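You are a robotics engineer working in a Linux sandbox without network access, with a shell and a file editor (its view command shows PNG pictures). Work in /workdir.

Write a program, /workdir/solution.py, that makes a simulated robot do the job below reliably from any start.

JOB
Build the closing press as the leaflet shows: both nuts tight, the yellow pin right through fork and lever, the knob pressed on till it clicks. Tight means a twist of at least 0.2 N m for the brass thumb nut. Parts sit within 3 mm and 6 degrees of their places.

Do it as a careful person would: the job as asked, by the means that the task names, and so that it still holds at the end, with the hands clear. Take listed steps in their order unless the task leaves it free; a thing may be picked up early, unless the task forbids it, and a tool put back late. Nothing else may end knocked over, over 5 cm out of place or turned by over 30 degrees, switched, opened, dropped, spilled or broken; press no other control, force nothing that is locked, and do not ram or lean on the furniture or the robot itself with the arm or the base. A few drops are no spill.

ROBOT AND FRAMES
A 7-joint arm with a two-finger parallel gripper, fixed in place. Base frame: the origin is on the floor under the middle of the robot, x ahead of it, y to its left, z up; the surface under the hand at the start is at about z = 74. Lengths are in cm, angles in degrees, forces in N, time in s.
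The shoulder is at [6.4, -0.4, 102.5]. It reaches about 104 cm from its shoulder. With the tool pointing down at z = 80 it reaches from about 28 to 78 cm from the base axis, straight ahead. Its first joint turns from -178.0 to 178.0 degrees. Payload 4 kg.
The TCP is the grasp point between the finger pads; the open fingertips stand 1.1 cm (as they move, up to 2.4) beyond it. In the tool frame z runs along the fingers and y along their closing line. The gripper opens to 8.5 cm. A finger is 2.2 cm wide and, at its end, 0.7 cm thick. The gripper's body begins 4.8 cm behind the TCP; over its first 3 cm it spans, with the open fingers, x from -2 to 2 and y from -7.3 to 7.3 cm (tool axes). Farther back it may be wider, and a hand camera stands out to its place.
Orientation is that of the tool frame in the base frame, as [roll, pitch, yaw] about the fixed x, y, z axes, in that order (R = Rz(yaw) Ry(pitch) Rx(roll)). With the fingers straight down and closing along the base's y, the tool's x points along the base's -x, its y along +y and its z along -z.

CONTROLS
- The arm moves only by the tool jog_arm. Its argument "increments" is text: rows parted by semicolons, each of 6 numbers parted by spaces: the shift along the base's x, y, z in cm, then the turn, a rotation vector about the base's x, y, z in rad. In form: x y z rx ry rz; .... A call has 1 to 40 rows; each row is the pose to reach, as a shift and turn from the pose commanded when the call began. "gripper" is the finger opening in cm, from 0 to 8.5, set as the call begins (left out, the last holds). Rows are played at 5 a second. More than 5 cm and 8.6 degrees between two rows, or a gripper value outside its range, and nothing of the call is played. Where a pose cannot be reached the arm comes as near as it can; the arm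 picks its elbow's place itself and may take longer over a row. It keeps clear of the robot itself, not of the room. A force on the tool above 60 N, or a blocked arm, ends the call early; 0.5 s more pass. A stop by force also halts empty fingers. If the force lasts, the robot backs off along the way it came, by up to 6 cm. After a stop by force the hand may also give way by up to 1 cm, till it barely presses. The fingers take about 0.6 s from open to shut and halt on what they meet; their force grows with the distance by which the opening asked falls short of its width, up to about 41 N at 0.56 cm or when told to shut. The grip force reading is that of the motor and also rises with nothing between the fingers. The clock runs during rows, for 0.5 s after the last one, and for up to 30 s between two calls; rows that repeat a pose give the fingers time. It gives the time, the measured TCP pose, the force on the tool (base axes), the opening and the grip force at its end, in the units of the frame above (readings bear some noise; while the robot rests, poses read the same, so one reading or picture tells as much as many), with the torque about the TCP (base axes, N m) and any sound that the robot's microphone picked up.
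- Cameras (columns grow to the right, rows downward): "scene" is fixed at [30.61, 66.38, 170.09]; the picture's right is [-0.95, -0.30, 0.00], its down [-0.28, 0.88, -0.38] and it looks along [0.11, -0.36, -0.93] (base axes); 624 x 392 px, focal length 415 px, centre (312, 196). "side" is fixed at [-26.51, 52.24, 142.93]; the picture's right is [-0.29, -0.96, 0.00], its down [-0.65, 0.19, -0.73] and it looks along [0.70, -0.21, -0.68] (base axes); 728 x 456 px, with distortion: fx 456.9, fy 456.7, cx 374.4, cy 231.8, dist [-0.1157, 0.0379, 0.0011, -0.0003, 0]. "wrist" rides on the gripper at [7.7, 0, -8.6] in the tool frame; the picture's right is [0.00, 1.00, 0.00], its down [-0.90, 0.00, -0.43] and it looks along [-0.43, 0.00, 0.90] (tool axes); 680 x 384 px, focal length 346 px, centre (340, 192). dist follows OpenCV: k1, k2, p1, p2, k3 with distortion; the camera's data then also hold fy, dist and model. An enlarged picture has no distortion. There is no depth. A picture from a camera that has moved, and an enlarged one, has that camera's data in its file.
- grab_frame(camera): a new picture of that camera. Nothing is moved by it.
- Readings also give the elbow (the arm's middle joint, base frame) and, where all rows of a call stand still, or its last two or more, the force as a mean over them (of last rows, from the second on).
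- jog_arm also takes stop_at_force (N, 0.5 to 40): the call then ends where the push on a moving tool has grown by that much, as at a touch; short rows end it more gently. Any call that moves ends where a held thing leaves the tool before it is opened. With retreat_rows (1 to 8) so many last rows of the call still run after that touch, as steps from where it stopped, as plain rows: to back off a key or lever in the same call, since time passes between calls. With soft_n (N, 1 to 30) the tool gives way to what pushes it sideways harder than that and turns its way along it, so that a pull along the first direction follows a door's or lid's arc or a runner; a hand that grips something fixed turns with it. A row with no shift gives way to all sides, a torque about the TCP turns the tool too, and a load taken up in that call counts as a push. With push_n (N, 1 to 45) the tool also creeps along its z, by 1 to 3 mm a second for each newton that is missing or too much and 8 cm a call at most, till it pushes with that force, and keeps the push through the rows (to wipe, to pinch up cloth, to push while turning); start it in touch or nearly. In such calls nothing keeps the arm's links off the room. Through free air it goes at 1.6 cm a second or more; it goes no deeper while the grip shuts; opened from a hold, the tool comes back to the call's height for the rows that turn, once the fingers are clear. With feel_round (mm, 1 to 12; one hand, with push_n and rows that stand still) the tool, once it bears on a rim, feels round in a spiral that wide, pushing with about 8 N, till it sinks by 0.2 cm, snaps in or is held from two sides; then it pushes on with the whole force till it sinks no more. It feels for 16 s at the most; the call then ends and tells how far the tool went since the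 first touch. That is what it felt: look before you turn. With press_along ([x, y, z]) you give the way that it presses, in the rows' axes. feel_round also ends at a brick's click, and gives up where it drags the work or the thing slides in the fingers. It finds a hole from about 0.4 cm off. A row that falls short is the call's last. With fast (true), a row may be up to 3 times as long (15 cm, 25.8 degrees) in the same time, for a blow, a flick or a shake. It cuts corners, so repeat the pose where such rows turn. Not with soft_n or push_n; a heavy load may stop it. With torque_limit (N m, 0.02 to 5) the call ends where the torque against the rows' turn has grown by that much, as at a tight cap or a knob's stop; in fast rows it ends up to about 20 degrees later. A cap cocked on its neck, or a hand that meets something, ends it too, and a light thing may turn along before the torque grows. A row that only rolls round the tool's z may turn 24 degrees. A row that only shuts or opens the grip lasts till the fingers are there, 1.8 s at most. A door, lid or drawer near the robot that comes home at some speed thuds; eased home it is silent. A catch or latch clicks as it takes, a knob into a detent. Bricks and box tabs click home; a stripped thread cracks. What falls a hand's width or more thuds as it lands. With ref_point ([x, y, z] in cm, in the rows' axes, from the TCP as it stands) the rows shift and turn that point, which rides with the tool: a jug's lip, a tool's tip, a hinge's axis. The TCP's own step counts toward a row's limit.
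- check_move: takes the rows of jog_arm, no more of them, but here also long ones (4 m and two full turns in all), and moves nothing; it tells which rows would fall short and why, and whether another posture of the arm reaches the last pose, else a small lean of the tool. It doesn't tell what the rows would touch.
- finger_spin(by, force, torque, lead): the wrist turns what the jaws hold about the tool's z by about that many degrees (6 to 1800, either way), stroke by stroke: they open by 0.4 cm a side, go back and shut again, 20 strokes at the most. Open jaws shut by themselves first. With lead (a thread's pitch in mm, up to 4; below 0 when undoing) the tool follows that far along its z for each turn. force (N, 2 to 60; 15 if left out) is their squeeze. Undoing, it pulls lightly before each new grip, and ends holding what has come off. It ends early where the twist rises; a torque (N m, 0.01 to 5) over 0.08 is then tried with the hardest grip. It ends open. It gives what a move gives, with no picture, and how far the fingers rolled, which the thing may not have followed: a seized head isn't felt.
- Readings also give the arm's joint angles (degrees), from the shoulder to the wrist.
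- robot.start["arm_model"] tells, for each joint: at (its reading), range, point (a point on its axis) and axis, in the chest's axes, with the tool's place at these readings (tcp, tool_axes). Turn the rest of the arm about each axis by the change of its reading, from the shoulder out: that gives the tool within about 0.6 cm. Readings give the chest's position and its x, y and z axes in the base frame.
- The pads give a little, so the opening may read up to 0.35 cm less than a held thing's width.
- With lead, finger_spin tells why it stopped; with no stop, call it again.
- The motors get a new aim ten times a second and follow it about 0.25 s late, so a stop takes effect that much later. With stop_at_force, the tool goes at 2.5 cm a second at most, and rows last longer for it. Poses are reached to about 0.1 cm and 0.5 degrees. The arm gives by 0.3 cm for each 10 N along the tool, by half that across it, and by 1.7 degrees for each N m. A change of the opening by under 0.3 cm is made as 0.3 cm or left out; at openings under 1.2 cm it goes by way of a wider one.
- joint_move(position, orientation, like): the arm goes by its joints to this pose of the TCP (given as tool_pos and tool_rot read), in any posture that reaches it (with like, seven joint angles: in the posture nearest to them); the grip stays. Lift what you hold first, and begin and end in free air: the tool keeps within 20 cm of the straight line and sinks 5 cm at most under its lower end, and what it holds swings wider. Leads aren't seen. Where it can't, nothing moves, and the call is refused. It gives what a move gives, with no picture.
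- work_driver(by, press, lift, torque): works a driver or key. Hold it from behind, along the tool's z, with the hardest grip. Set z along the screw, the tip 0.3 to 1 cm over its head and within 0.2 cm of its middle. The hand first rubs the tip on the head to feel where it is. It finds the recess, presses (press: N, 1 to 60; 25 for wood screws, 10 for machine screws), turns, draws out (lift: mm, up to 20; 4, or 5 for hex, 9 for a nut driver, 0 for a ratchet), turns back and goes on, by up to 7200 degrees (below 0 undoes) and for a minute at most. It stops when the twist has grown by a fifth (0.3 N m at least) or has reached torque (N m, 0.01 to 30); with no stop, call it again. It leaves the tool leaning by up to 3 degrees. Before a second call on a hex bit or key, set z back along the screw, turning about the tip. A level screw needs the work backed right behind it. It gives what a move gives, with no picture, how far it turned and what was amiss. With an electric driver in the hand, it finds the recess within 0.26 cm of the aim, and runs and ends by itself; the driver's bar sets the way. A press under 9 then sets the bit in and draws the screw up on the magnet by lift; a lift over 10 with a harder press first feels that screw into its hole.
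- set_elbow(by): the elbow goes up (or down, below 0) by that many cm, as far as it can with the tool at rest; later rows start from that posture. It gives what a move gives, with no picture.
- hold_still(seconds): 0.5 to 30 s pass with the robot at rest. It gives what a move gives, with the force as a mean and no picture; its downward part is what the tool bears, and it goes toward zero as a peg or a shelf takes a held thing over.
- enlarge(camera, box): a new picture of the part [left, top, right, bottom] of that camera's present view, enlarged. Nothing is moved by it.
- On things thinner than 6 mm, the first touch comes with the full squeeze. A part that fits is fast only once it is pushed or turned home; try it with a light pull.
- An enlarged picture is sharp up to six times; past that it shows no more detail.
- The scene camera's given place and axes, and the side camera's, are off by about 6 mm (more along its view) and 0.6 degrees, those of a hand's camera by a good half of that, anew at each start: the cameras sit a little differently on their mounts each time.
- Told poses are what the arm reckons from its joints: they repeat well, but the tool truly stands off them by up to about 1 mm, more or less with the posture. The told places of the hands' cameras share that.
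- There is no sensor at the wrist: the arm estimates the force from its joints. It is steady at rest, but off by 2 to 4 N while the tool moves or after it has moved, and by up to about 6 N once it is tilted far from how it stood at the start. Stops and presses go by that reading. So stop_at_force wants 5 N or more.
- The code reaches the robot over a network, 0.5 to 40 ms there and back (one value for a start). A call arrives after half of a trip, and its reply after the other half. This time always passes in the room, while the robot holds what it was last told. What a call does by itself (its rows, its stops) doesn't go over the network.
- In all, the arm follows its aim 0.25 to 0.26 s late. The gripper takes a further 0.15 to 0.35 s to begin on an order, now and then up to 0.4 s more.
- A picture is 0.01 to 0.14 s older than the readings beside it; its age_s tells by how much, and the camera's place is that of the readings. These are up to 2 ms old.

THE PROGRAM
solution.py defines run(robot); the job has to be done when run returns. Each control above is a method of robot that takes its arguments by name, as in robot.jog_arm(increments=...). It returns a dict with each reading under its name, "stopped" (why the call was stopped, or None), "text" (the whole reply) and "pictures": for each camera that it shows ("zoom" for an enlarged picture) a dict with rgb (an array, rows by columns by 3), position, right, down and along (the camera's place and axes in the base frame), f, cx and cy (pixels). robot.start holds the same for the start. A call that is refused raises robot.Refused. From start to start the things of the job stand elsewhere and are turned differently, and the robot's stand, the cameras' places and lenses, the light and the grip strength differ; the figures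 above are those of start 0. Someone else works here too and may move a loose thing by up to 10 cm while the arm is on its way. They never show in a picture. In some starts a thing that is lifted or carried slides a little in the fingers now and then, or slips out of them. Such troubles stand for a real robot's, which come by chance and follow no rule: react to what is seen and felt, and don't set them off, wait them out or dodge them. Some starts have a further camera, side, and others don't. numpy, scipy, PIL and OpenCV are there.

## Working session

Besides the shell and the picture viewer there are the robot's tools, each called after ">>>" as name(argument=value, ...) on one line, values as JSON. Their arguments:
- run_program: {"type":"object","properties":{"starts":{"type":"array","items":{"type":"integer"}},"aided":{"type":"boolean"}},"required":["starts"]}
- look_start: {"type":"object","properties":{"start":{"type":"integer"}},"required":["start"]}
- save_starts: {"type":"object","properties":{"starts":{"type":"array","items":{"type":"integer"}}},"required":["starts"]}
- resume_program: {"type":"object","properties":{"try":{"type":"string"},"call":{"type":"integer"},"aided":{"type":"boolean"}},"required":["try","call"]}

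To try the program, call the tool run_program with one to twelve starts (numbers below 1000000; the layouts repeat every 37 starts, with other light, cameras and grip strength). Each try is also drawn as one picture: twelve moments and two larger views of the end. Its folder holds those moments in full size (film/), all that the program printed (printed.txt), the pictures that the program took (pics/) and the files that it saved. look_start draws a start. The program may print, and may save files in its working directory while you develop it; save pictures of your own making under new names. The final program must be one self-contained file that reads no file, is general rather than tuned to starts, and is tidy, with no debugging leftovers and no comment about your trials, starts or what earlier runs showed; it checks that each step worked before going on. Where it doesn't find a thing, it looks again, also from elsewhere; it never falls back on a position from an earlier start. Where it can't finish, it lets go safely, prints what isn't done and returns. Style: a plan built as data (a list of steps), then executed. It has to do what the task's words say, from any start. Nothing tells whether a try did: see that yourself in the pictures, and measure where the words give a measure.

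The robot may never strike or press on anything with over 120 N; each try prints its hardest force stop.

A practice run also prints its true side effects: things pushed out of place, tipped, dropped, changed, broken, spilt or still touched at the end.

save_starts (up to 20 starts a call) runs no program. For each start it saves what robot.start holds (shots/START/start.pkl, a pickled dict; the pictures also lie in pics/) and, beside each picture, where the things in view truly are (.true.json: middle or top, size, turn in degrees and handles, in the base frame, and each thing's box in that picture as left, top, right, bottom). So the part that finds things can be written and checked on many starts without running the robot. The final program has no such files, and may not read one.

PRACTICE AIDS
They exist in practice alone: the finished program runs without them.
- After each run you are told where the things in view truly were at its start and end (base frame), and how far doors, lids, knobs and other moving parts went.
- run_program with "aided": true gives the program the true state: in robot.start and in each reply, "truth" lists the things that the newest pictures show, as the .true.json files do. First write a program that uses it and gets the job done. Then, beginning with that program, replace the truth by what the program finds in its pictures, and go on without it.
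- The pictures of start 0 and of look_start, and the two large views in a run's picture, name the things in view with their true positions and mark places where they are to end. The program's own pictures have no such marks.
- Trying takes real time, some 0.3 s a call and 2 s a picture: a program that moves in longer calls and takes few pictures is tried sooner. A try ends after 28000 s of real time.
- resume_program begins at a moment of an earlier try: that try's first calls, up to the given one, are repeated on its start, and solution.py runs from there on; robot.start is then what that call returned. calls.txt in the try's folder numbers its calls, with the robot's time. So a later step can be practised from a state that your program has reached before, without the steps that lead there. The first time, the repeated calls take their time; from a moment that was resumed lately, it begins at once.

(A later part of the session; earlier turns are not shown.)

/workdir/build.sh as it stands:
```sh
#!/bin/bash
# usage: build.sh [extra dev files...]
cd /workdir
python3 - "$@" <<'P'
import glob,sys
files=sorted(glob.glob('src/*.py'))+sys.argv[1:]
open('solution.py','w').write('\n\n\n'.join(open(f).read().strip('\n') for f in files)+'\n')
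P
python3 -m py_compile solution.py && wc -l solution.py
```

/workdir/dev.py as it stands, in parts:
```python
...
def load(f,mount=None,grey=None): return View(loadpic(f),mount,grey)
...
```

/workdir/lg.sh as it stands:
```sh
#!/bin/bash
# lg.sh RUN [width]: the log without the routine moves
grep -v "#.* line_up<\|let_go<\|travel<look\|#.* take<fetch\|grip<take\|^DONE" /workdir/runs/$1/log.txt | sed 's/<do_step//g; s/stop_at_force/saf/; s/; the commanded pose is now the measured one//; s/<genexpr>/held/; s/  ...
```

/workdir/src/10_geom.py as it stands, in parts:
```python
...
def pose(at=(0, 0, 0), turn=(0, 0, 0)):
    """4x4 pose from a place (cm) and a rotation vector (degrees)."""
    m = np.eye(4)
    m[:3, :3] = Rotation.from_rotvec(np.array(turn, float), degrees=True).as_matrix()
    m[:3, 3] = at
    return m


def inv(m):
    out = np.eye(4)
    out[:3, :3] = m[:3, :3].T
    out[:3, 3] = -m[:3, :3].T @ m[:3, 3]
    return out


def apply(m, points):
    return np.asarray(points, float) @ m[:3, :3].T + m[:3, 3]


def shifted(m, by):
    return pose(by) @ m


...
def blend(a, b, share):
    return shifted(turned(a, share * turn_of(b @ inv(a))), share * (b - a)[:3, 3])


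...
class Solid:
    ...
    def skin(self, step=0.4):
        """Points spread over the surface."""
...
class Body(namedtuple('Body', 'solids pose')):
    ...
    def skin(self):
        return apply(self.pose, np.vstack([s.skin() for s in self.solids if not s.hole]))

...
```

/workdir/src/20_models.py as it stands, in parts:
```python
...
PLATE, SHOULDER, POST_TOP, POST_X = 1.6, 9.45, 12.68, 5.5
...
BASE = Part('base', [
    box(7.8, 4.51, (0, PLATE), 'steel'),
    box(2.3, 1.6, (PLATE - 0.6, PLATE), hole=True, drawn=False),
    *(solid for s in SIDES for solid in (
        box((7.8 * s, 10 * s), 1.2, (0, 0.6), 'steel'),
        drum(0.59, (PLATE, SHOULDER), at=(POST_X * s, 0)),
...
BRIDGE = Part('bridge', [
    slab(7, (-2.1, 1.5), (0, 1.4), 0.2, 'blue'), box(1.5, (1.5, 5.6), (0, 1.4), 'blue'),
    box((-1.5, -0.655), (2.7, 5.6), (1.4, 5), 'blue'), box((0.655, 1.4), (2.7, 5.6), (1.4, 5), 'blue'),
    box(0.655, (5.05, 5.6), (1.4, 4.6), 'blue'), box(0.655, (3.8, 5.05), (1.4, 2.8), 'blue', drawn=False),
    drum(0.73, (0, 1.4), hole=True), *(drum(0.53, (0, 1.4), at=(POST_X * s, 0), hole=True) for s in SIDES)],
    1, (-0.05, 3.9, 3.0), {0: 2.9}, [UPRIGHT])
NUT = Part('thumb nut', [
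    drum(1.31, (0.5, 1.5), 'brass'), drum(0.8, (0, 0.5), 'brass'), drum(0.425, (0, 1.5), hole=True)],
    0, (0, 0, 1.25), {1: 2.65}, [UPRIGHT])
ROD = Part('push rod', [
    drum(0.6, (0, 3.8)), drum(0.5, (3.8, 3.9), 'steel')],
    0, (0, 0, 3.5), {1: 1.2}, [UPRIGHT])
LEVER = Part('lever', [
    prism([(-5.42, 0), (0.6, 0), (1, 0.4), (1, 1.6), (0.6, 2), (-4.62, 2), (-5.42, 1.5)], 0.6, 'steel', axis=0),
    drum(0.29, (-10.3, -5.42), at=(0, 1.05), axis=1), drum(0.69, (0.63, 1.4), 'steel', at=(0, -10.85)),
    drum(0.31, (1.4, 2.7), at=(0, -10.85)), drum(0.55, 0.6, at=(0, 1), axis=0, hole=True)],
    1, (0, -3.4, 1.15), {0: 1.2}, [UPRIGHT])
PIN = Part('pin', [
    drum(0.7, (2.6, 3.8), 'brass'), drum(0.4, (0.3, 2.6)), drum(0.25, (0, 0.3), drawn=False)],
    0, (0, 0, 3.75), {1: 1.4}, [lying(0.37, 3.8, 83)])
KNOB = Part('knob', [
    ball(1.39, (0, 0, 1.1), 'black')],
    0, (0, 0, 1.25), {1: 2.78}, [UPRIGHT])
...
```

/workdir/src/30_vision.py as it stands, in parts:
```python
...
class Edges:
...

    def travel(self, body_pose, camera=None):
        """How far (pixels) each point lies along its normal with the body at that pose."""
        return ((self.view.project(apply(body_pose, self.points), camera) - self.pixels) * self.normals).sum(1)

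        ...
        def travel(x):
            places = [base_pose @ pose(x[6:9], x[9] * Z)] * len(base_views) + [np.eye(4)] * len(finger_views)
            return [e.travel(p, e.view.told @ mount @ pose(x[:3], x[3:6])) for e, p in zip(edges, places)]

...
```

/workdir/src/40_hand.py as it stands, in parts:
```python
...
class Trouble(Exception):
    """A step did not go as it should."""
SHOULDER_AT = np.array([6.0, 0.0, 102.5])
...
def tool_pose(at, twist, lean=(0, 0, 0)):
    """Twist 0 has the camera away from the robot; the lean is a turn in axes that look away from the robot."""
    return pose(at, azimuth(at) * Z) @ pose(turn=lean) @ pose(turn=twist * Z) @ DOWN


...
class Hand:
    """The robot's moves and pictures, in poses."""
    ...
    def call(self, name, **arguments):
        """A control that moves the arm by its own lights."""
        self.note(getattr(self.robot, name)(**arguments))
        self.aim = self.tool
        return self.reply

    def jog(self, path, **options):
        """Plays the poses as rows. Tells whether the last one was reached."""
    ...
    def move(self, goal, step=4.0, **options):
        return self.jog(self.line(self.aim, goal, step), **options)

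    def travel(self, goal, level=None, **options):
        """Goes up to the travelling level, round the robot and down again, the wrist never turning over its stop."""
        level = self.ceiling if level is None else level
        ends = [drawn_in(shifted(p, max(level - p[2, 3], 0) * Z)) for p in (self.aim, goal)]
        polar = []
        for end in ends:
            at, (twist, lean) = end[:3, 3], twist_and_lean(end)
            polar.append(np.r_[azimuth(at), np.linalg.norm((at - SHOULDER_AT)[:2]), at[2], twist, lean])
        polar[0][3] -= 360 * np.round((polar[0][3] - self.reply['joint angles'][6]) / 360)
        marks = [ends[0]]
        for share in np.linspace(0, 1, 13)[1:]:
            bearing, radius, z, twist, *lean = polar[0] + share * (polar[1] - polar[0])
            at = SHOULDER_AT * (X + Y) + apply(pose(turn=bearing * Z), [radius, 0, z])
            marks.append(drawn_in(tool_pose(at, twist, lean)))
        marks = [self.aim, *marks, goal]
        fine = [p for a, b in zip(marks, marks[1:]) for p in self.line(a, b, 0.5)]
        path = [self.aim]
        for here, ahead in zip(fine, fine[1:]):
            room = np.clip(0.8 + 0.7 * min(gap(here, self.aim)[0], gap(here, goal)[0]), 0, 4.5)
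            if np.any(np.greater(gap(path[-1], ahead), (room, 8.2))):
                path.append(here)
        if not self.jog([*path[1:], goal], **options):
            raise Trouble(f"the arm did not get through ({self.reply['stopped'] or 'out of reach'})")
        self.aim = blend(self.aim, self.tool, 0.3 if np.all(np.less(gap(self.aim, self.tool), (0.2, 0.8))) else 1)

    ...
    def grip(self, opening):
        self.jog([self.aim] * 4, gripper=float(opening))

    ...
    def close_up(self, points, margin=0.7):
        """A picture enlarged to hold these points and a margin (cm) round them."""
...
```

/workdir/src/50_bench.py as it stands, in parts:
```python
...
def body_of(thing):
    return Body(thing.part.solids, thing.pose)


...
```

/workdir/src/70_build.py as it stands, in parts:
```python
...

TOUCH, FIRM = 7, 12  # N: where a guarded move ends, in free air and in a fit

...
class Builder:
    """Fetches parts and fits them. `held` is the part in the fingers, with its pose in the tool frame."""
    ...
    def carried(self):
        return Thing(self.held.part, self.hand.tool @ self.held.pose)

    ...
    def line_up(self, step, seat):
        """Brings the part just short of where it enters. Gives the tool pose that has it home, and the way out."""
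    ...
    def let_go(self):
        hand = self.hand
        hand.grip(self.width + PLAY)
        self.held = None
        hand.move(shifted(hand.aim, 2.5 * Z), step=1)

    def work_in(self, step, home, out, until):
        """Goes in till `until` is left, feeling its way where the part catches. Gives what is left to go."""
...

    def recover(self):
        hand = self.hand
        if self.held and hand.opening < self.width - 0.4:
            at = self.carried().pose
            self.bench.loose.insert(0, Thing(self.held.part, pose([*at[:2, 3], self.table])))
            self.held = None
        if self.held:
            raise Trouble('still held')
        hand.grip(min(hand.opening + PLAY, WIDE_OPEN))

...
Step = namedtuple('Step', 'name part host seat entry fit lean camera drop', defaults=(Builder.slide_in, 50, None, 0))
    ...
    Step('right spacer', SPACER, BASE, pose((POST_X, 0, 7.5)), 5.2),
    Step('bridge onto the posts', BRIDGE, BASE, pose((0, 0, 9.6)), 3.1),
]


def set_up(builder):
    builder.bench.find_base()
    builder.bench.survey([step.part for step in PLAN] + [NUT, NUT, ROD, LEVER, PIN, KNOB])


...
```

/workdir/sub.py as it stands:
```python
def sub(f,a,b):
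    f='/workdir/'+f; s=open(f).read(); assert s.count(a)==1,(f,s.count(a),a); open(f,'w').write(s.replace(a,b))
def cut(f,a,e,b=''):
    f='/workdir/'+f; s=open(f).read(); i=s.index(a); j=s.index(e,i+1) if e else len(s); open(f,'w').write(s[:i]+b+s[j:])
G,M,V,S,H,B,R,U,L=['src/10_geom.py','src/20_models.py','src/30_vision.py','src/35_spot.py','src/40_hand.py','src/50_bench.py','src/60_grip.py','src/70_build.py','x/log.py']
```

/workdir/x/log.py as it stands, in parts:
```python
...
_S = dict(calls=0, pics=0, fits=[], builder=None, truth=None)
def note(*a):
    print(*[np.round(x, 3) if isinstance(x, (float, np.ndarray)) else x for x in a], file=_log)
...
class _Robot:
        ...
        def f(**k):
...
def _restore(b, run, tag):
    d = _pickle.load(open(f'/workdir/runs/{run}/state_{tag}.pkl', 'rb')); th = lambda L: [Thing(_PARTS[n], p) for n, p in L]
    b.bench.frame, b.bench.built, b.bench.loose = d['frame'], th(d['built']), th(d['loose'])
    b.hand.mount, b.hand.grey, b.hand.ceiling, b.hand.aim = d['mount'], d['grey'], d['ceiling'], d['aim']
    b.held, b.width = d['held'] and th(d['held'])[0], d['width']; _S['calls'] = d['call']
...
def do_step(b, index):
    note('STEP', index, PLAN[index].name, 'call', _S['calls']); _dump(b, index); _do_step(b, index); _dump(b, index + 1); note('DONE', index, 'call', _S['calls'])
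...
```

```bash
cd /workdir
cat > x/t6.py <<'E'
def run(robot):
    h = Hand(robot); h.ceiling = 97
    def show(tag): r = h.reply; print(tag, r['tool_pos'], np.round(r['joint angles']), r['elbow'], (r['stopped'] or '')[:60])
    def at(az, r, z): return SHOULDER_AT * (X + Y) + apply(pose(turn=az * Z), [r, 0, z])
    for az, r, z, tw, ln in ((70, 48, 99, 0, 0), (85, 48, 99, 90, 0), (98, 48, 99, 90, 0), (98, 48, 99, 0, 0), (98, 48, 99, -95, 0), (98, 48, 84, -95, 0), (98, 60, 84, 0, 0), (98, 40, 99, 0, -30), (60, 50, 99, 0, 0)):
        try: h.travel(tool_pose(at(az, r, z), tw, ln * X))
        except Trouble: pass
        show((az, r, z, tw, ln))
E
./build.sh x/log.py x/t6.py
```

```text
1339 solution.py
```

>>> resume_program(try="018_start0", call=258)

```text
start 0: the program ran to its end; ended at 480 s after 9 calls; force stops 0; side effects: none; picture: runs/021_start0/film.png
truly, at the start (base frame, cm): brass die middle [33.8, 35.0, 75.1], turned 61.0 degrees; ram bar middle [28.3, 57.6, 74.7], turned -45.0 degrees; black punch middle [47.1, 48.0, 75.9], turned 39.0 degrees; blue bridge middle [61.9, 23.2, 76.5], turned 46.0 degrees; push rod middle [44.6, 20.3, 75.9], turned 92.0 degrees; steel lever middle [10.0, 35.3, 75.4], turned -135.0 degrees; yellow pivot pin middle [44.8, 29.4, 74.6], turned 29.0 degrees; return spring middle [45.9, 42.5, 76.2], turned -8.0 degrees; red spacer middle [18.9, 41.8, 75.0], turned -44.0 degrees; return spring middle [52.6, 42.4, 76.2], turned 40.0 degrees; red spacer middle [10.0, 42.8, 75.0], turned 32.0 degrees; black ball knob middle [29.6, 27.4, 75.3], turned -114.0 degrees; brass thumb nut middle [15.9, 51.8, 74.7], turned 32.0 degrees; brass thumb nut middle [28.6, 39.2, 74.7], turned 34.0 degrees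; pin rack middle [54.1, 29.3, 75.1], turned -45.0 degrees
truly, at the end (base frame, cm): brass die middle [39.2, 40.0, 75.9], turned 135.0 degrees; ram bar middle [39.3, 40.0, 80.8], turned -45.0 degrees; black punch middle [39.3, 40.0, 80.6], turned 36.0 degrees; blue bridge middle [40.6, 41.2, 86.1], turned -45.0 degrees; push rod middle [44.6, 20.3, 75.9], turned 92.0 degrees; steel lever middle [10.0, 35.3, 75.4], turned -135.0 degrees; yellow pivot pin middle [44.8, 29.4, 74.6], turned 29.0 degrees; return spring middle [43.1, 36.1, 77.8], turned 11.0 degrees; red spacer middle [35.4, 43.9, 82.5], turned -73.0 degrees; return spring middle [35.4, 43.9, 77.8], turned 50.0 degrees; black ball knob middle [29.6, 27.4, 75.3], turned -114.0 degrees; brass thumb nut middle [15.9, 51.8, 74.7], turned 32.0 degrees; brass thumb nut middle [28.6, 39.2, 74.7], turned 34.0 degrees; grey outlet spout middle [13.9, 63.1, 78.3], turned -45.0 degrees; yellow funnel middle [17.9, 68.8, 77.8], turned -45.0 degrees; pin rack middle [54.1, 29.3, 75.1], turned -45.0 degrees
(70, 48, 99, 0, 0) [22.46, 45.14, 99.02] [ 58.  27. -18.  83.   9.  71.  -7.] [16.51, 15.9, 139.99] 
(85, 48, 99, 90, 0) [10.15, 47.83, 98.93] [ 58.  33. -44.  82.  23.  74.  70.] [18.3, 18.6, 138.2] 
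(98, 48, 99, 90, 0) [-0.7, 47.5, 99.0] [ 70.  34. -48.  82.  25.  75.  69.] [14.6, 21.21, 137.81] 
(98, 48, 99, 0, 0) [-0.6, 47.6, 99.02] [ 82.  28. -26.  83.  12.  72. -10.] [9.5, 19.38, 139.59] 
(98, 48, 99, -95, 0) [-0.59, 47.53, 98.98] [ 95.  26.  -4.  83.   2.  71. -96.] [4.89, 18.41, 140.29] 
(98, 48, 84, -95, 0) [-0.65, 47.51, 83.97] [ 95.  37.  -4.  96.   3.  47. -97.] [4.2, 25.0, 136.3] 
(98, 60, 84, 0, 0) [-2.4, 59.38, 83.97] [ 87.  52. -23.  67.  20.  64. -13.] [8.3, 33.1, 128.41] 
(98, 40, 99, 0, -30) [0.48, 39.63, 99.02] [ 89.  28. -45.  97.  44.  85. -48.] [7.19, 19.69, 139.69] 
(60, 50, 99, 0, 0) [31.06, 43.29, 98.98] [ 37.  34. -40.  78.  22.  75. -17.] [25.0, 13.42, 137.6]
```

```bash
cd /workdir && python3 - <<'E'
from sub import *
cut(H,"    def travel(self","        ends = [drawn_in",'''    def route(self, goal):
        """Up to the travelling level, round the robot and down again, the wrist never turning over its stop."""
''')
sub(H,"max(level - p[2, 3], 0)","max(self.ceiling - p[2, 3], 0)")
cut(H,"        if not self.jog([*path[1:], goal]","        self.aim = blend(self.aim, self.tool",'''        return [*path[1:], goal]

    def travel(self, goal, **options):
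        """Goes there through free air. The arm may halt to keep clear of its own stand; then it goes on."""
        for tries_left in (2, 1, 0):
            if self.jog(self.route(goal), **options):
                break
            if not tries_left or "robot's body" not in (self.reply['stopped'] or ''):
                raise Trouble(f"the arm did not get through ({self.reply['stopped'] or 'out of reach'})")
''')
E
tail -2 runs/019_start7/calls.txt
cat > x/t5.py <<'E'
def run(robot):
    b = Builder(_Robot(robot)); _restore(b, '019_start7', 'nut'); h = b.hand; h.aim = h.tool; _S['calls'] = 291
    def nut():
        h.close_up(body_of(b.carried()).skin())
        t = min((t for t in _S['truth'] if t['name'] == 'brass thumb nut'), key=lambda t: np.linalg.norm(t['centre'] - h.tool[:3, 3]))
        note(apply(inv(b.bench.frame), t['centre']), t['yaw'], t['foot_top_z'], [t['centre'] for t in _S['truth'] if t['name'] == 'blue bridge'])
    for by in (720, 720, 360, 60):
        r = h.call('finger_spin', by=by, lead=1.25, torque=0.35)
        note(r['text'].split('chest axes')[1][55:], r['moment']); nut()
E
./build.sh x/log.py x/t5.py
```

```text
290 613.8 s finger_spin
291 613.8 s enlarge
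1346 solution.py
```

>>> resume_program(try="019_start7", call=291, aided=true)

```text
start 7: the program ran to its end; ended at 765 s after 8 calls; force stops 0; side effects: none; picture: runs/022_start7/film.png
truly, at the start (base frame, cm): brass die middle [40.7, 34.3, 75.1], turned -128.0 degrees; ram bar middle [23.6, 38.2, 74.7], turned 138.0 degrees; black punch middle [46.0, 61.9, 75.9], turned 89.0 degrees; blue bridge middle [53.2, 25.0, 76.5], turned -42.0 degrees; push rod middle [60.5, 44.3, 75.9], turned 8.0 degrees; steel lever middle [22.1, 48.9, 75.4], turned -132.0 degrees; yellow pivot pin middle [65.7, 33.7, 74.6], turned 174.0 degrees; return spring middle [32.4, 39.6, 76.2], turned 95.0 degrees; red spacer middle [30.3, 46.9, 75.0], turned -11.0 degrees; return spring middle [42.6, 65.9, 76.2], turned -6.0 degrees; red spacer middle [34.0, 32.9, 75.0], turned -131.0 degrees; black ball knob middle [28.3, 58.3, 75.3], turned -63.0 degrees; brass thumb nut middle [34.3, 61.9, 74.7], turned 163.0 degrees; brass thumb nut middle [38.5, 41.3, 74.7], turned -37.0 degrees
truly, at the end (base frame, cm): brass die middle [46.3, 47.1, 75.9], turned -45.0 degrees; ram bar middle [46.3, 47.0, 80.8], turned 135.0 degrees; black punch middle [46.3, 47.1, 80.6], turned 77.0 degrees; blue bridge middle [47.5, 48.3, 86.1], turned -45.0 degrees; push rod middle [60.5, 44.3, 75.9], turned 8.0 degrees; steel lever middle [22.1, 48.9, 75.4], turned -132.0 degrees; yellow pivot pin middle [65.7, 33.7, 74.6], turned 174.0 degrees; red spacer middle [42.4, 51.0, 82.5], turned -27.0 degrees; return spring middle [42.4, 50.9, 77.8], turned -9.0 degrees; black ball knob middle [28.3, 58.3, 75.3], turned -63.0 degrees; brass thumb nut middle [42.4, 50.9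, 85.7], turned 4.0 degrees; brass thumb nut middle [38.5, 41.3, 74.7], turned -37.0 degrees; pin rack middle [61.2, 36.4, 75.1], turned -45.0 degrees; leaflet middle [67.9, 62.2, 87.3], turned -52.0 degrees; grey outlet spout middle [21.0, 70.2, 78.3], turned -45.0 degrees; peg board middle [23.7, 73.1, 75.9], turned -45.0 degrees
```

```bash
cd /workdir && ./lg.sh 022_start7 520
```

```text
 #292 t674 finger_spin <module><_run_code<_run_module_as_main {'by': 720, 'lead': 1.25, 'torque': 0.35} p[42.29, 50.98, 87.66] F[0.8, -0.8, -0.4] w3.93 q3=-7 q7=-16 {'fingers rolled': 720.0, 'strokes': 6}
ingers rolled: 720.0
strokes: 6 [0.01, 0.12, -0.07]
[-5.42 -0.02 11.7 ] 152.0 [85.0, 86.5] [[47.5, 48.3, 86.1]]
 #294 t702 finger_spin <module><_run_code<_run_module_as_main {'by': 720, 'lead': 1.25, 'torque': 0.35} p[42.3, 51.02, 87.46] F[-0.6, 0.0, -0.9] w3.99 q3=13 q7=-95 the twist at the wrist rose to the torque asked for {'fingers rolled': 97.0, 'strokes': 4}
ingers rolled: 97.0
strokes: 4
stopped: the twist at the wrist rose to the torque asked for [-0.11, -0.14, -0.02]
[-5.42 -0.02 11.6 ] 43.0 [85.0, 86.5] [[47.5, 48.3, 86.1]]
 #296 t758 finger_spin <module><_run_code<_run_module_as_main {'by': 360, 'lead': 1.25, 'torque': 0.35} p[42.35, 50.98, 87.46] F[0.1, -0.1, 0.1] w4.08 q3=-4 q7=-29 the twist at the wrist rose to the torque asked for {'fingers rolled': 319.0, 'strokes': 6}
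ingers rolled: 319.0
strokes: 6
stopped: the twist at the wrist rose to the torque asked for [0.04, 0.01, -0.04]
[-5.42 -0.02 11.6 ] 4.0 [85.0, 86.5] [[47.5, 48.3, 86.1]]
 #298 t765 finger_spin <module><_run_code<_run_module_as_main {'by': 60, 'lead': 1.25, 'torque': 0.35} p[42.34, 50.98, 87.46] F[0.5, -0.4, -1.3] w3.99 q3=10 q7=-83 {'fingers rolled': 60.0, 'strokes': 1}
ingers rolled: 60.0
strokes: 1 [0.02, 0.08, 0.02]
[-5.42 -0.02 11.6 ] 4.0 [85.0, 86.5] [[47.5, 48.3, 86.1]]
```

```bash
cd /workdir && cat > x/t5.py <<'E'
def run(robot):
    b = Builder(_Robot(robot)); _restore(b, '019_start7', 'nut'); h = b.hand; h.aim = h.tool; _S['calls'] = 293
    def nut():
        h.close_up(body_of(b.carried()).skin())
        t = min((t for t in _S['truth'] if t['name'] == 'brass thumb nut'), key=lambda t: np.linalg.norm(t['centre'] - h.tool[:3, 3]))
        return t['yaw']
    h.move(shifted(h.aim, -0.05 * Z))
    h.grip(0)
    print(h.reply['moment'], h.reply['wrist_force'], h.opening, nut())
    for k in range(20):
        h.move(h.aim @ pose(turn=7 * Z))
        print(7 * k + 7, h.reply['moment'][2], np.round(h.reply['wrist_force']), h.opening, nut(), h.reply.get('heard') or '', h.reply['stopped'] or '')
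E
./build.sh x/log.py x/t5.py
```

```text
1349 solution.py
```

>>> resume_program(try="022_start7", call=293, aided=true)

```text
start 7: the program ran to its end; ended at 693 s after 43 calls; force stops 0; side effects: press nut is still touched; picture: runs/023_start7/film.png
truly, at the start (base frame, cm): brass die middle [40.7, 34.3, 75.1], turned -128.0 degrees; ram bar middle [23.6, 38.2, 74.7], turned 138.0 degrees; black punch middle [46.0, 61.9, 75.9], turned 89.0 degrees; blue bridge middle [53.2, 25.0, 76.5], turned -42.0 degrees; push rod middle [60.5, 44.3, 75.9], turned 8.0 degrees; steel lever middle [22.1, 48.9, 75.4], turned -132.0 degrees; yellow pivot pin middle [65.7, 33.7, 74.6], turned 174.0 degrees; return spring middle [32.4, 39.6, 76.2], turned 95.0 degrees; red spacer middle [30.3, 46.9, 75.0], turned -11.0 degrees; return spring middle [42.6, 65.9, 76.2], turned -6.0 degrees; red spacer middle [34.0, 32.9, 75.0], turned -131.0 degrees; black ball knob middle [28.3, 58.3, 75.3], turned -63.0 degrees; brass thumb nut middle [34.3, 61.9, 74.7], turned 163.0 degrees; brass thumb nut middle [38.5, 41.3, 74.7], turned -37.0 degrees
truly, at the end (base frame, cm): brass die middle [46.3, 47.1, 75.9], turned -45.0 degrees; ram bar middle [46.3, 47.0, 80.8], turned 135.0 degrees; black punch middle [46.3, 47.1, 80.6], turned 77.0 degrees; blue bridge middle [47.5, 48.3, 86.1], turned -45.0 degrees; push rod middle [60.5, 44.3, 75.9], turned 8.0 degrees; steel lever middle [22.1, 48.9, 75.4], turned -132.0 degrees; yellow pivot pin middle [65.7, 33.7, 74.6], turned 174.0 degrees; return spring middle [50.2, 43.1, 77.8], turned 78.0 degrees; red spacer middle [42.4, 51.0, 82.5], turned -27.0 degrees; return spring middle [42.4, 50.9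, 77.8], turned -10.0 degrees; black ball knob middle [28.3, 58.3, 75.3], turned -63.0 degrees; brass thumb nut middle [42.4, 50.9, 85.7], turned 42.0 degrees; brass thumb nut middle [38.5, 41.3, 74.7], turned -37.0 degrees; pin rack middle [61.2, 36.4, 75.1], turned -45.0 degrees; leaflet middle [67.9, 62.2, 87.3], turned -52.0 degrees; grey outlet spout middle [21.0, 70.2, 78.3], turned -45.0 degrees
[-0.02, 0.08, -0.04] [0.4, -0.5, -0.4] 2.55 152.0
7 0.07 [-0. -2. -0.] 2.55 145.0  
14 0.13 [ 1. -1.  0.] 2.55 138.0  
21 0.11 [ 1. -1. -0.] 2.55 131.0  
28 0.09 [-1. -0.  0.] 2.55 123.0  
35 0.04 [-0. -1.  1.] 2.55 117.0  
42 0.08 [-0. -1.  1.] 2.55 110.0  
49 0.09 [-1.  0. -3.] 2.55 103.0  
56 0.07 [ 1. -2. -3.] 2.55 96.0  
63 0.04 [ 1. -1. -4.] 2.55 89.0  
70 0.03 [-0.  0. -4.] 2.55 82.0  
77 0.04 [-0. -1. -4.] 2.55 75.0  
84 0.13 [-0. -0. -3.] 2.55 68.0  
91 0.2 [ 1. -1. -1.] 2.55 61.0  
98 0.21 [ 1.  0. -1.] 2.55 55.0  
105 0.33 [ 1.  0. -3.] 2.55 48.0  
112 0.37 [ 2.  0. -4.] 2.61 43.0  
119 0.36 [-0. -0. -4.] 2.64 42.0  
126 0.17 [ 0.  2. -4.] 2.67 42.0  
133 0.05 [-1. -0. -3.] 2.67 42.0  
140 0.07 [ 2.  2. -5.] 2.64 42.0
```

```bash
cd /workdir
python3 - <<'E'
from sub import *
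sub(M,"0, (0, 0, 3.75), {1: 1.4}","0, (0, 0, 4.05), {1: 1.4}")
sub(U,"    def recover(",'''    def screw_on(self, step, seat):
        home, out = self.line_up(step, seat)
        left = self.work_in(step, home, out, 0.85)
        if left > 1.2:
            raise Trouble('the nut does not go onto its post')
        self.held = None
        hand, stops = self.hand, 0
        for _ in range(5):
            reply = hand.call('finger_spin', by=120 if stops else 1800, lead=PITCH, torque=TIGHT)
            left = max(left - reply['fingers rolled'] / 3600 * PITCH, 0)
            hand.move(shifted(home, left * out))
            stops += bool(reply['stopped'])
            if stops == 2:
                break
        self.let_go()

    def recover(''')
sub(U,"TOUCH, FIRM =","PITCH, TIGHT = 1.25, 0.35  # the posts' thread (mm) and the twist that the nuts get (N m)\nTOUCH, FIRM =")
sub(U,"pose((0, 0, 9.6)), 3.1),\n","""pose((0, 0, 9.6)), 3.1),
    Step('left thumb nut', NUT, BASE, pose((-POST_X, 0, 11)), 1.7, Builder.screw_on, 1),
    Step('right thumb nut', NUT, BASE, pose((POST_X, 0, 11)), 1.7, Builder.screw_on, 1),
    Step('push rod into the bridge', ROD, BRIDGE, pose((0, 0, -1.1)), 2.5),
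    Step('lever into the fork', LEVER, BRIDGE, pose((0, 4, 2.8)), 2.2, camera=Y),
    Step('pin through fork and lever', PIN, BRIDGE, pose((-1.2, 4, 3.8), 90 * Y), 2.6, camera=X),
    Step('knob onto the lever', KNOB, LEVER, pose((0, -10.85, 1.4)), 1.3),
""")
sub(U," + [NUT, NUT, ROD, LEVER, PIN, KNOB])",")")
E
cat > x/res.py <<'E'
def run(robot):
    b = Builder(_Robot(robot)); _restore(b, RUN, FROM)
    try:
        for index in range(FROM, TO): do_step(b, index)
    except Trouble as e: print('Trouble', e)
    finally: _pickle.dump(dict(pics=_S['pics'], fits=_S['fits'], frame=b.bench.frame, mount=b.hand.mount), open('fits.pkl', 'wb'))
E
cat > res.sh <<'E'
#!/bin/bash
# res.sh RUN FROM TO [extra files]: build a program that goes on from step FROM of that run
cd /workdir; echo "RUN, FROM, TO = '$1', $2, $3" > x/arg.py; r=$1; f=$2; shift 3; ./build.sh x/log.py x/arg.py x/res.py "$@" >/dev/null
python3 -c "import pickle; print('call', pickle.load(open('runs/$r/state_$f.pkl','rb'))['call'])"
E
chmod +x res.sh; ./res.sh 018_start7 8 12
```

```text
call 264
```

>>> resume_program(try="018_start7", call=264, aided=true)

```text
start 7: the program ran to its end; ended at 942 s after 127 calls; force stops 0; side effects: none; picture: runs/024_start7/film.png
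truly, at the start (base frame, cm): brass die middle [40.7, 34.3, 75.1], turned -128.0 degrees; ram bar middle [23.6, 38.2, 74.7], turned 138.0 degrees; black punch middle [46.0, 61.9, 75.9], turned 89.0 degrees; blue bridge middle [53.2, 25.0, 76.5], turned -42.0 degrees; push rod middle [60.5, 44.3, 75.9], turned 8.0 degrees; steel lever middle [22.1, 48.9, 75.4], turned -132.0 degrees; yellow pivot pin middle [65.7, 33.7, 74.6], turned 174.0 degrees; return spring middle [32.4, 39.6, 76.2], turned 95.0 degrees; red spacer middle [30.3, 46.9, 75.0], turned -11.0 degrees; return spring middle [42.6, 65.9, 76.2], turned -6.0 degrees; red spacer middle [34.0, 32.9, 75.0], turned -131.0 degrees; black ball knob middle [28.3, 58.3, 75.3], turned -63.0 degrees; brass thumb nut middle [34.3, 61.9, 74.7], turned 163.0 degrees; brass thumb nut middle [38.5, 41.3, 74.7], turned -37.0 degrees
truly, at the end (base frame, cm): brass die middle [46.3, 47.1, 75.9], turned -45.0 degrees; ram bar middle [46.3, 47.0, 80.8], turned 135.0 degrees; blue bridge middle [47.6, 48.3, 86.1], turned -45.0 degrees; push rod middle [46.3, 47.1, 84.4], turned -37.0 degrees; steel lever middle [45.5, 46.2, 87.7], turned -44.0 degrees; yellow pivot pin middle [65.7, 33.7, 74.6], turned 174.0 degrees; return spring middle [50.2, 43.1, 77.8], turned 78.0 degrees; red spacer middle [42.4, 50.9, 82.5], turned -26.0 degrees; return spring middle [42.4, 50.9, 77.8], turned -9.0 degrees; black ball knob middle [28.3, 58.3, 75.3], turned -63.0 degrees; brass thumb nut middle [42.4, 50.9, 85.7], turned 102.0 degrees; brass thumb nut middle [50.2, 43.2, 86.2], turned -17.0 degrees; pin rack middle [61.2, 36.4, 75.1], turned -45.0 degrees; leaflet middle [67.9, 62.2, 87.3], turned -52.0 degrees
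```

```bash
cd /workdir && ./lg.sh 024_start7 200 | grep -v "inspect base"
```

```text
STEP 8 left thumb nut call 264
 fit0 examine thumb nut score 0.96 n257 d[ 0.01 -0.05 -0.1 ] r[0. 0. 0.] truth-fit [ 0.07 0. -0.05] tilt 0 yaw 163.0
 grip cost 19 pick [-5. -0. 0.] place [-25. -0. 0.] r 68.032 10819 cpu 0.114
 fit1 take thumb nut score 0.89 n343 d[-0.04 -0.04 0. ] r[0. 0. 0.] truth-fit [ 0.11 0.04 -0.05] tilt 0 yaw 163.0
 fit2 held thumb nut score 0.85 n330 d[-0. -0.02 0. ] r[-0.1 0.1 -0. ] inhand err [ 0.08 0.09 -0.04] at [0.07 0.08 2. ] tilt 0
 fit3 held thumb nut score 0.85 n332 d[ 0. -0.02 -0. ] r[-0.7 0.4 0. ] inhand err [ 0.07 0.09 -0.03] at [0.07 0.08 2. ] tilt 0
 fit4 held thumb nut score 0.81 n330 d[ 0.01 -0. 0.01] r[0. 0. 0.] inhand err [0.02 0.07 0.01] at [0.03 0.05 2.06] tilt 0
 fit5 held thumb nut score 0.82 n332 d[-0.01 0. 0.04] r[-0.1 0.1 -0. ] inhand err [ 0.04 0.07 -0.02] at [0.03 0.05 2.06] tilt 0
 fit6 sight_host base score 0.90 n213 d[ 0.05 0.02 -0. ] r[0. 0. 0.] 
 #284 t490 advance<work_in<screw_on {'saf': 7} p[42.36, 50.96, 88.56] F[-0.7, -0.3, -0.7] w2.61 q3=13 q7=-18 
left 0.662
 #285 t552 finger_spin screw_on {'by': 1800, 'lead': 1.25, 'torque': 0.35} p[42.36, 50.98, 88.26] F[1.6, -1.1, 0.3] w3.99 q3=30 q7=-162 {'fingers rolled': 870.0, 'strokes': 6}
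 #286 t557 screw_on p[42.42, 51.02, 88.3] F[0.1, -0.5, -1.1] w3.99 q3=-4 q7=-26 
 #287 t619 finger_spin screw_on {'by': 1800, 'lead': 1.25, 'torque': 0.35} p[42.37, 50.94, 88.04] F[0.7, -1.2, -0.6] w3.99 q3=28 q7=-161 {'fingers rolled': 870.0, 'strokes': 6}
 #288 t624 screw_on p[42.43, 50.95, 87.89] F[-0.5, -0.7, -1.7] w3.99 q3=-6 q7=-27 
 #289 t678 finger_spin screw_on {'by': 1800, 'lead': 1.25, 'torque': 0.35} p[42.31, 51.01, 87.87] F[0.4, -1.1, -2.1] w3.99 q3=13 q7=-100 the twist at the wrist rose to the torque asked for {'fingers r
 #290 t681 screw_on p[42.42, 50.93, 87.85] F[-0.9, -0.6, 0.1] w3.99 q3=-5 q7=-27 
 #291 t690 finger_spin screw_on {'by': 120, 'lead': 1.25, 'torque': 0.35} p[42.35, 50.93, 87.85] F[-0.1, -1.8, 0.0] w3.87 q3=21 q7=-134 {'fingers rolled': 120.0, 'strokes': 2}
 #292 t694 screw_on p[42.44, 50.94, 87.95] F[0.7, -0.6, -0.9] w3.87 q3=-5 q7=-27 
 #293 t704 finger_spin screw_on {'by': 120, 'lead': 1.25, 'torque': 0.35} p[42.31, 50.92, 87.87] F[0.9, -0.7, -1.0] w3.99 q3=21 q7=-134 {'fingers rolled': 120.0, 'strokes': 2}
 #294 t708 screw_on p[42.48, 50.97, 87.96] F[-0.7, -0.1, -0.3] w3.99 q3=-5 q7=-27 
 fit9 inspect thumb nut score 0.85 n200 d[ 0.04 0. -0.05] r[-0.1 -0.4 0. ] truth-fit [ 0.01 -0.07 -0.1 ] tilt 0 yaw 100.0
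STEP 9 right thumb nut call 301
 fit10 examine thumb nut score 0.90 n269 d[-0.01 0.03 -0.11] r[0. 0. 0.] truth-fit [ 0.05 0.01 -0.04] tilt 0 yaw -37.0
 grip cost 26 pick [83. -0. -0.] place [16. -0. -0.] r 52.514 10296 cpu 0.331
 fit11 take thumb nut score 0.84 n342 d[ 0.02 -0.06 0. ] r[0. 0. 0.] truth-fit [ 0.04 0.06 -0.04] tilt 0 yaw -37.0
 fit12 held thumb nut score 0.71 n330 d[-0.05 -0.01 -0. ] r[-0. 0.1 0. ] inhand err [ 0.04 0.06 -0.05] at [-0.01 0.05 1.99] tilt 1
 fit13 held thumb nut score 0.83 n307 d[-0.08 -0.02 0.05] r[ 1.1 0.5 -0. ] inhand err [ 0.07 0.08 -0.1 ] at [-0.01 0.05 1.99] tilt 1
 fit14 held thumb nut score 0.80 n309 d[0.01 0.01 0. ] r[-0. -0. -0.] inhand err [ 0.09 0.12 -0.08] at [0.02 0.09 2.01] tilt 0
 fit15 held thumb nut score 0.84 n322 d[ 0.03 0.01 -0.02] r[-0.4 -0.5 -0.1] inhand err [ 0.07 0.11 -0.05] at [0.02 0.09 2.01] tilt 0
 fit16 sight_host base score 0.91 n215 d[ 0.03 0.06 -0.01] r[0. 0. 0.] 
 #321 t746 advance<work_in<screw_on {'saf': 7} p[50.17, 43.27, 88.68] F[-0.5, -0.9, 0.4] w2.64 q3=5 q7=17 
left 0.744
 #322 t810 finger_spin screw_on {'by': 1800, 'lead': 1.25, 'torque': 0.35} p[50.19, 43.23, 88.26] F[-0.1, 0.4, -0.8] w3.93 q3=34 q7=-170 {'fingers rolled': 920.0, 'strokes': 6}
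 #323 t812 screw_on p[50.19, 43.31, 88.3] F[-0.5, -1.2, 0.5] w3.93 q3=103 q7=-175 {'out of reach, approached as far as the arm can': 'row 4 (row 4: joint 7 at its end (1 is at the shoulder); short by 
 #324 t830 finger_spin screw_on {'by': 1800, 'lead': 1.25, 'torque': 0.35} p[47.84, 42.54, 87.99] F[-0.2, -1.4, 0.7] w0.0 q3=79 q7=3 the grip shut on nothing {'fingers rolled': 0.0, 'strokes': 0}
 #325 t831 screw_on p[48.04, 42.17, 88.02] F[-25.7, -19.9, -0.5] w0.0 q3=73 q7=46 
 #326 t833 finger_spin screw_on {'by': 120, 'lead': 1.25, 'torque': 0.35} p[48.1, 41.82, 88.2] F[-2.1, -2.1, -1.4] w0.0 q3=73 q7=47 the jaws are shut, and hold nothing {'fingers rolled': 0.0, 'strokes
 #327 t834 screw_on p[47.94, 42.34, 88.25] F[-24.4, -21.4, 2.9] w0.0 q3=72 q7=44 
 fit19 inspect thumb nut score 0.83 n235 d[ 0.01 -0. 0.37] r[-0.6 0.4 -0. ] truth-fit [ 0.06 0.01 -0.02] tilt 0 yaw -17.0
STEP 10 push rod into the bridge call 335
 fit20 examine push rod score 0.77 n216 d[ 0.06 0. -0.03] r[0. 0. 0.] truth-fit [ 0.1 -0.01 -0.12] tilt 0 yaw 8.0
 grip cost 37 pick [51. -0. -0.] place [-5. -0. 0.] r 70.156 12794 cpu 0.686
 fit21 take push rod score 0.89 n347 d[-0.01 0.03 0. ] r[0. 0. 0.] truth-fit [ 0.11 -0.03 -0.12] tilt 0 yaw 8.0
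 fit22 held push rod score 0.72 n343 d[-0.01 -0.01 0. ] r[-0.9 -0.1 0. ] inhand err [-0.05 0.02 0.06] at [-0.05 0.03 3.2 ] tilt 1
 fit23 held push rod score 0.84 n351 d[ 0.03 -0.02 -0.07] r[-1.1 -1.4 -0. ] inhand err [-0.04 0.03 0.13] at [-0.05 0.03 3.2 ] tilt 1
 fit24 held push rod score 0.75 n329 d[-0.01 0.01 -0. ] r[-0.1 -0. -0. ] inhand err [-0.02 0.12 0.13] at [-0.04 0.14 3.2 ] tilt 1
 fit25 held push rod score 0.88 n329 d[-0.03 0.01 -0.01] r[-0.2 0.1 0. ] inhand err [0. 0.12 0.13] at [-0.04 0.14 3.2 ] tilt 1
 fit26 sight_host bridge score 0.91 n295 d[0.07 0.01 0. ] r[0. 0. 0.5] truth-fit [ 0.06 -0.03 -0.11] tilt 0 yaw -45.0
 #355 t882 advance<work_in<slide_in {'saf': 7} p[46.29, 47.02, 87.64] F[-0.1, -1.7, 3.2] w1.2 q3=4 q7=-1 
left 0.021
 fit27 inspect bridge score 0.85 n400 d[ 0. -0.02 -0.08] r[0. 0. 0.2] truth-fit [ 0.12 0. -0.02] tilt 0 yaw -45.0
 fit28 inspect bridge score 0.88 n429 d[ 0.08 -0.13 -0.06] r[0. 0. 0.2] truth-fit [ 0.04 0.11 -0.04] tilt 0 yaw -45.0
 fit29 inspect push rod score 0.88 n125 d[-0.02 0.04 0.02] r[0.3 0.1 0. ] truth-fit [ 0.08 -0.02 -0.17] tilt 0 yaw -37.0
STEP 11 lever into the fork call 363
 fit30 examine lever score 0.88 n797 d[ 0.26 0.13 -0.01] r[ 0. 0. -3.] truth-fit [ 0.04 0. -0.04] tilt 0 yaw -132.0
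 grip cost 23 pick [-112. 0. 0.] place [-4. -0. 0.] r 50.744 10485 cpu 0.019
 fit31 take lever score 0.91 n400 d[0.05 0.02 0. ] r[0. 0. 0.1] truth-fit [-0.01 -0.02 -0.04] tilt 0 yaw -132.0
 fit32 held lever score 0.94 n304 d[0.01 0. 0. ] r[ 0.2 0.3 -0.1] inhand err [-0.04 0.02 0.09] at [-1.88 0.03 1.49] tilt 0
 fit33 held lever score 0.94 n306 d[0.02 0. 0.01] r[ 0.5 0.5 -0.1] inhand err [-0.05 0.02 0.08] at [-1.88 0.03 1.49] tilt 0
 fit34 held lever score 0.88 n328 d[ 0. -0.02 0. ] r[-0. 0. -0.] inhand err [-0.05 0.09 0.13] at [-1.88 0.08 1.54] tilt 0
 fit35 held lever score 0.89 n330 d[ 0. -0.03 0.02] r[-0.6 0.5 -0. ] inhand err [-0.05 0.1 0.1 ] at [-1.88 0.08 1.54] tilt 0
 fit36 sight_host bridge score 0.94 n264 d[ 0.06 0.04 -0.04] r[0. 0. 0.4] truth-fit [ 0.07 -0.06 -0.06] tilt 0 yaw -45.0
 #384 t932 advance<work_in<slide_in {'saf': 7} p[46.77, 47.54, 89.29] F[-0.9, -1.1, 2.6] w1.2 q3=11 q7=1 
left 0.081
 fit37 inspect bridge score 0.86 n316 d[-0.02 -0.04 -0.13] r[0. 0. 0.2] truth-fit [0.14 0.03 0.03] tilt 0 yaw -45.0
 fit38 inspect bridge score 0.88 n386 d[ 0.07 -0.07 -0.03] r[0. 0. 0.2] truth-fit [ 0.05 0.05 -0.07] tilt 0 yaw -45.0
 fit39 inspect lever score 0.90 n530 d[0.05 0.02 0.01] r[-0.2 -0.5 0.1] truth-fit [ 0.09 -0.02 -0.17] tilt 0 yaw -44.0
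```

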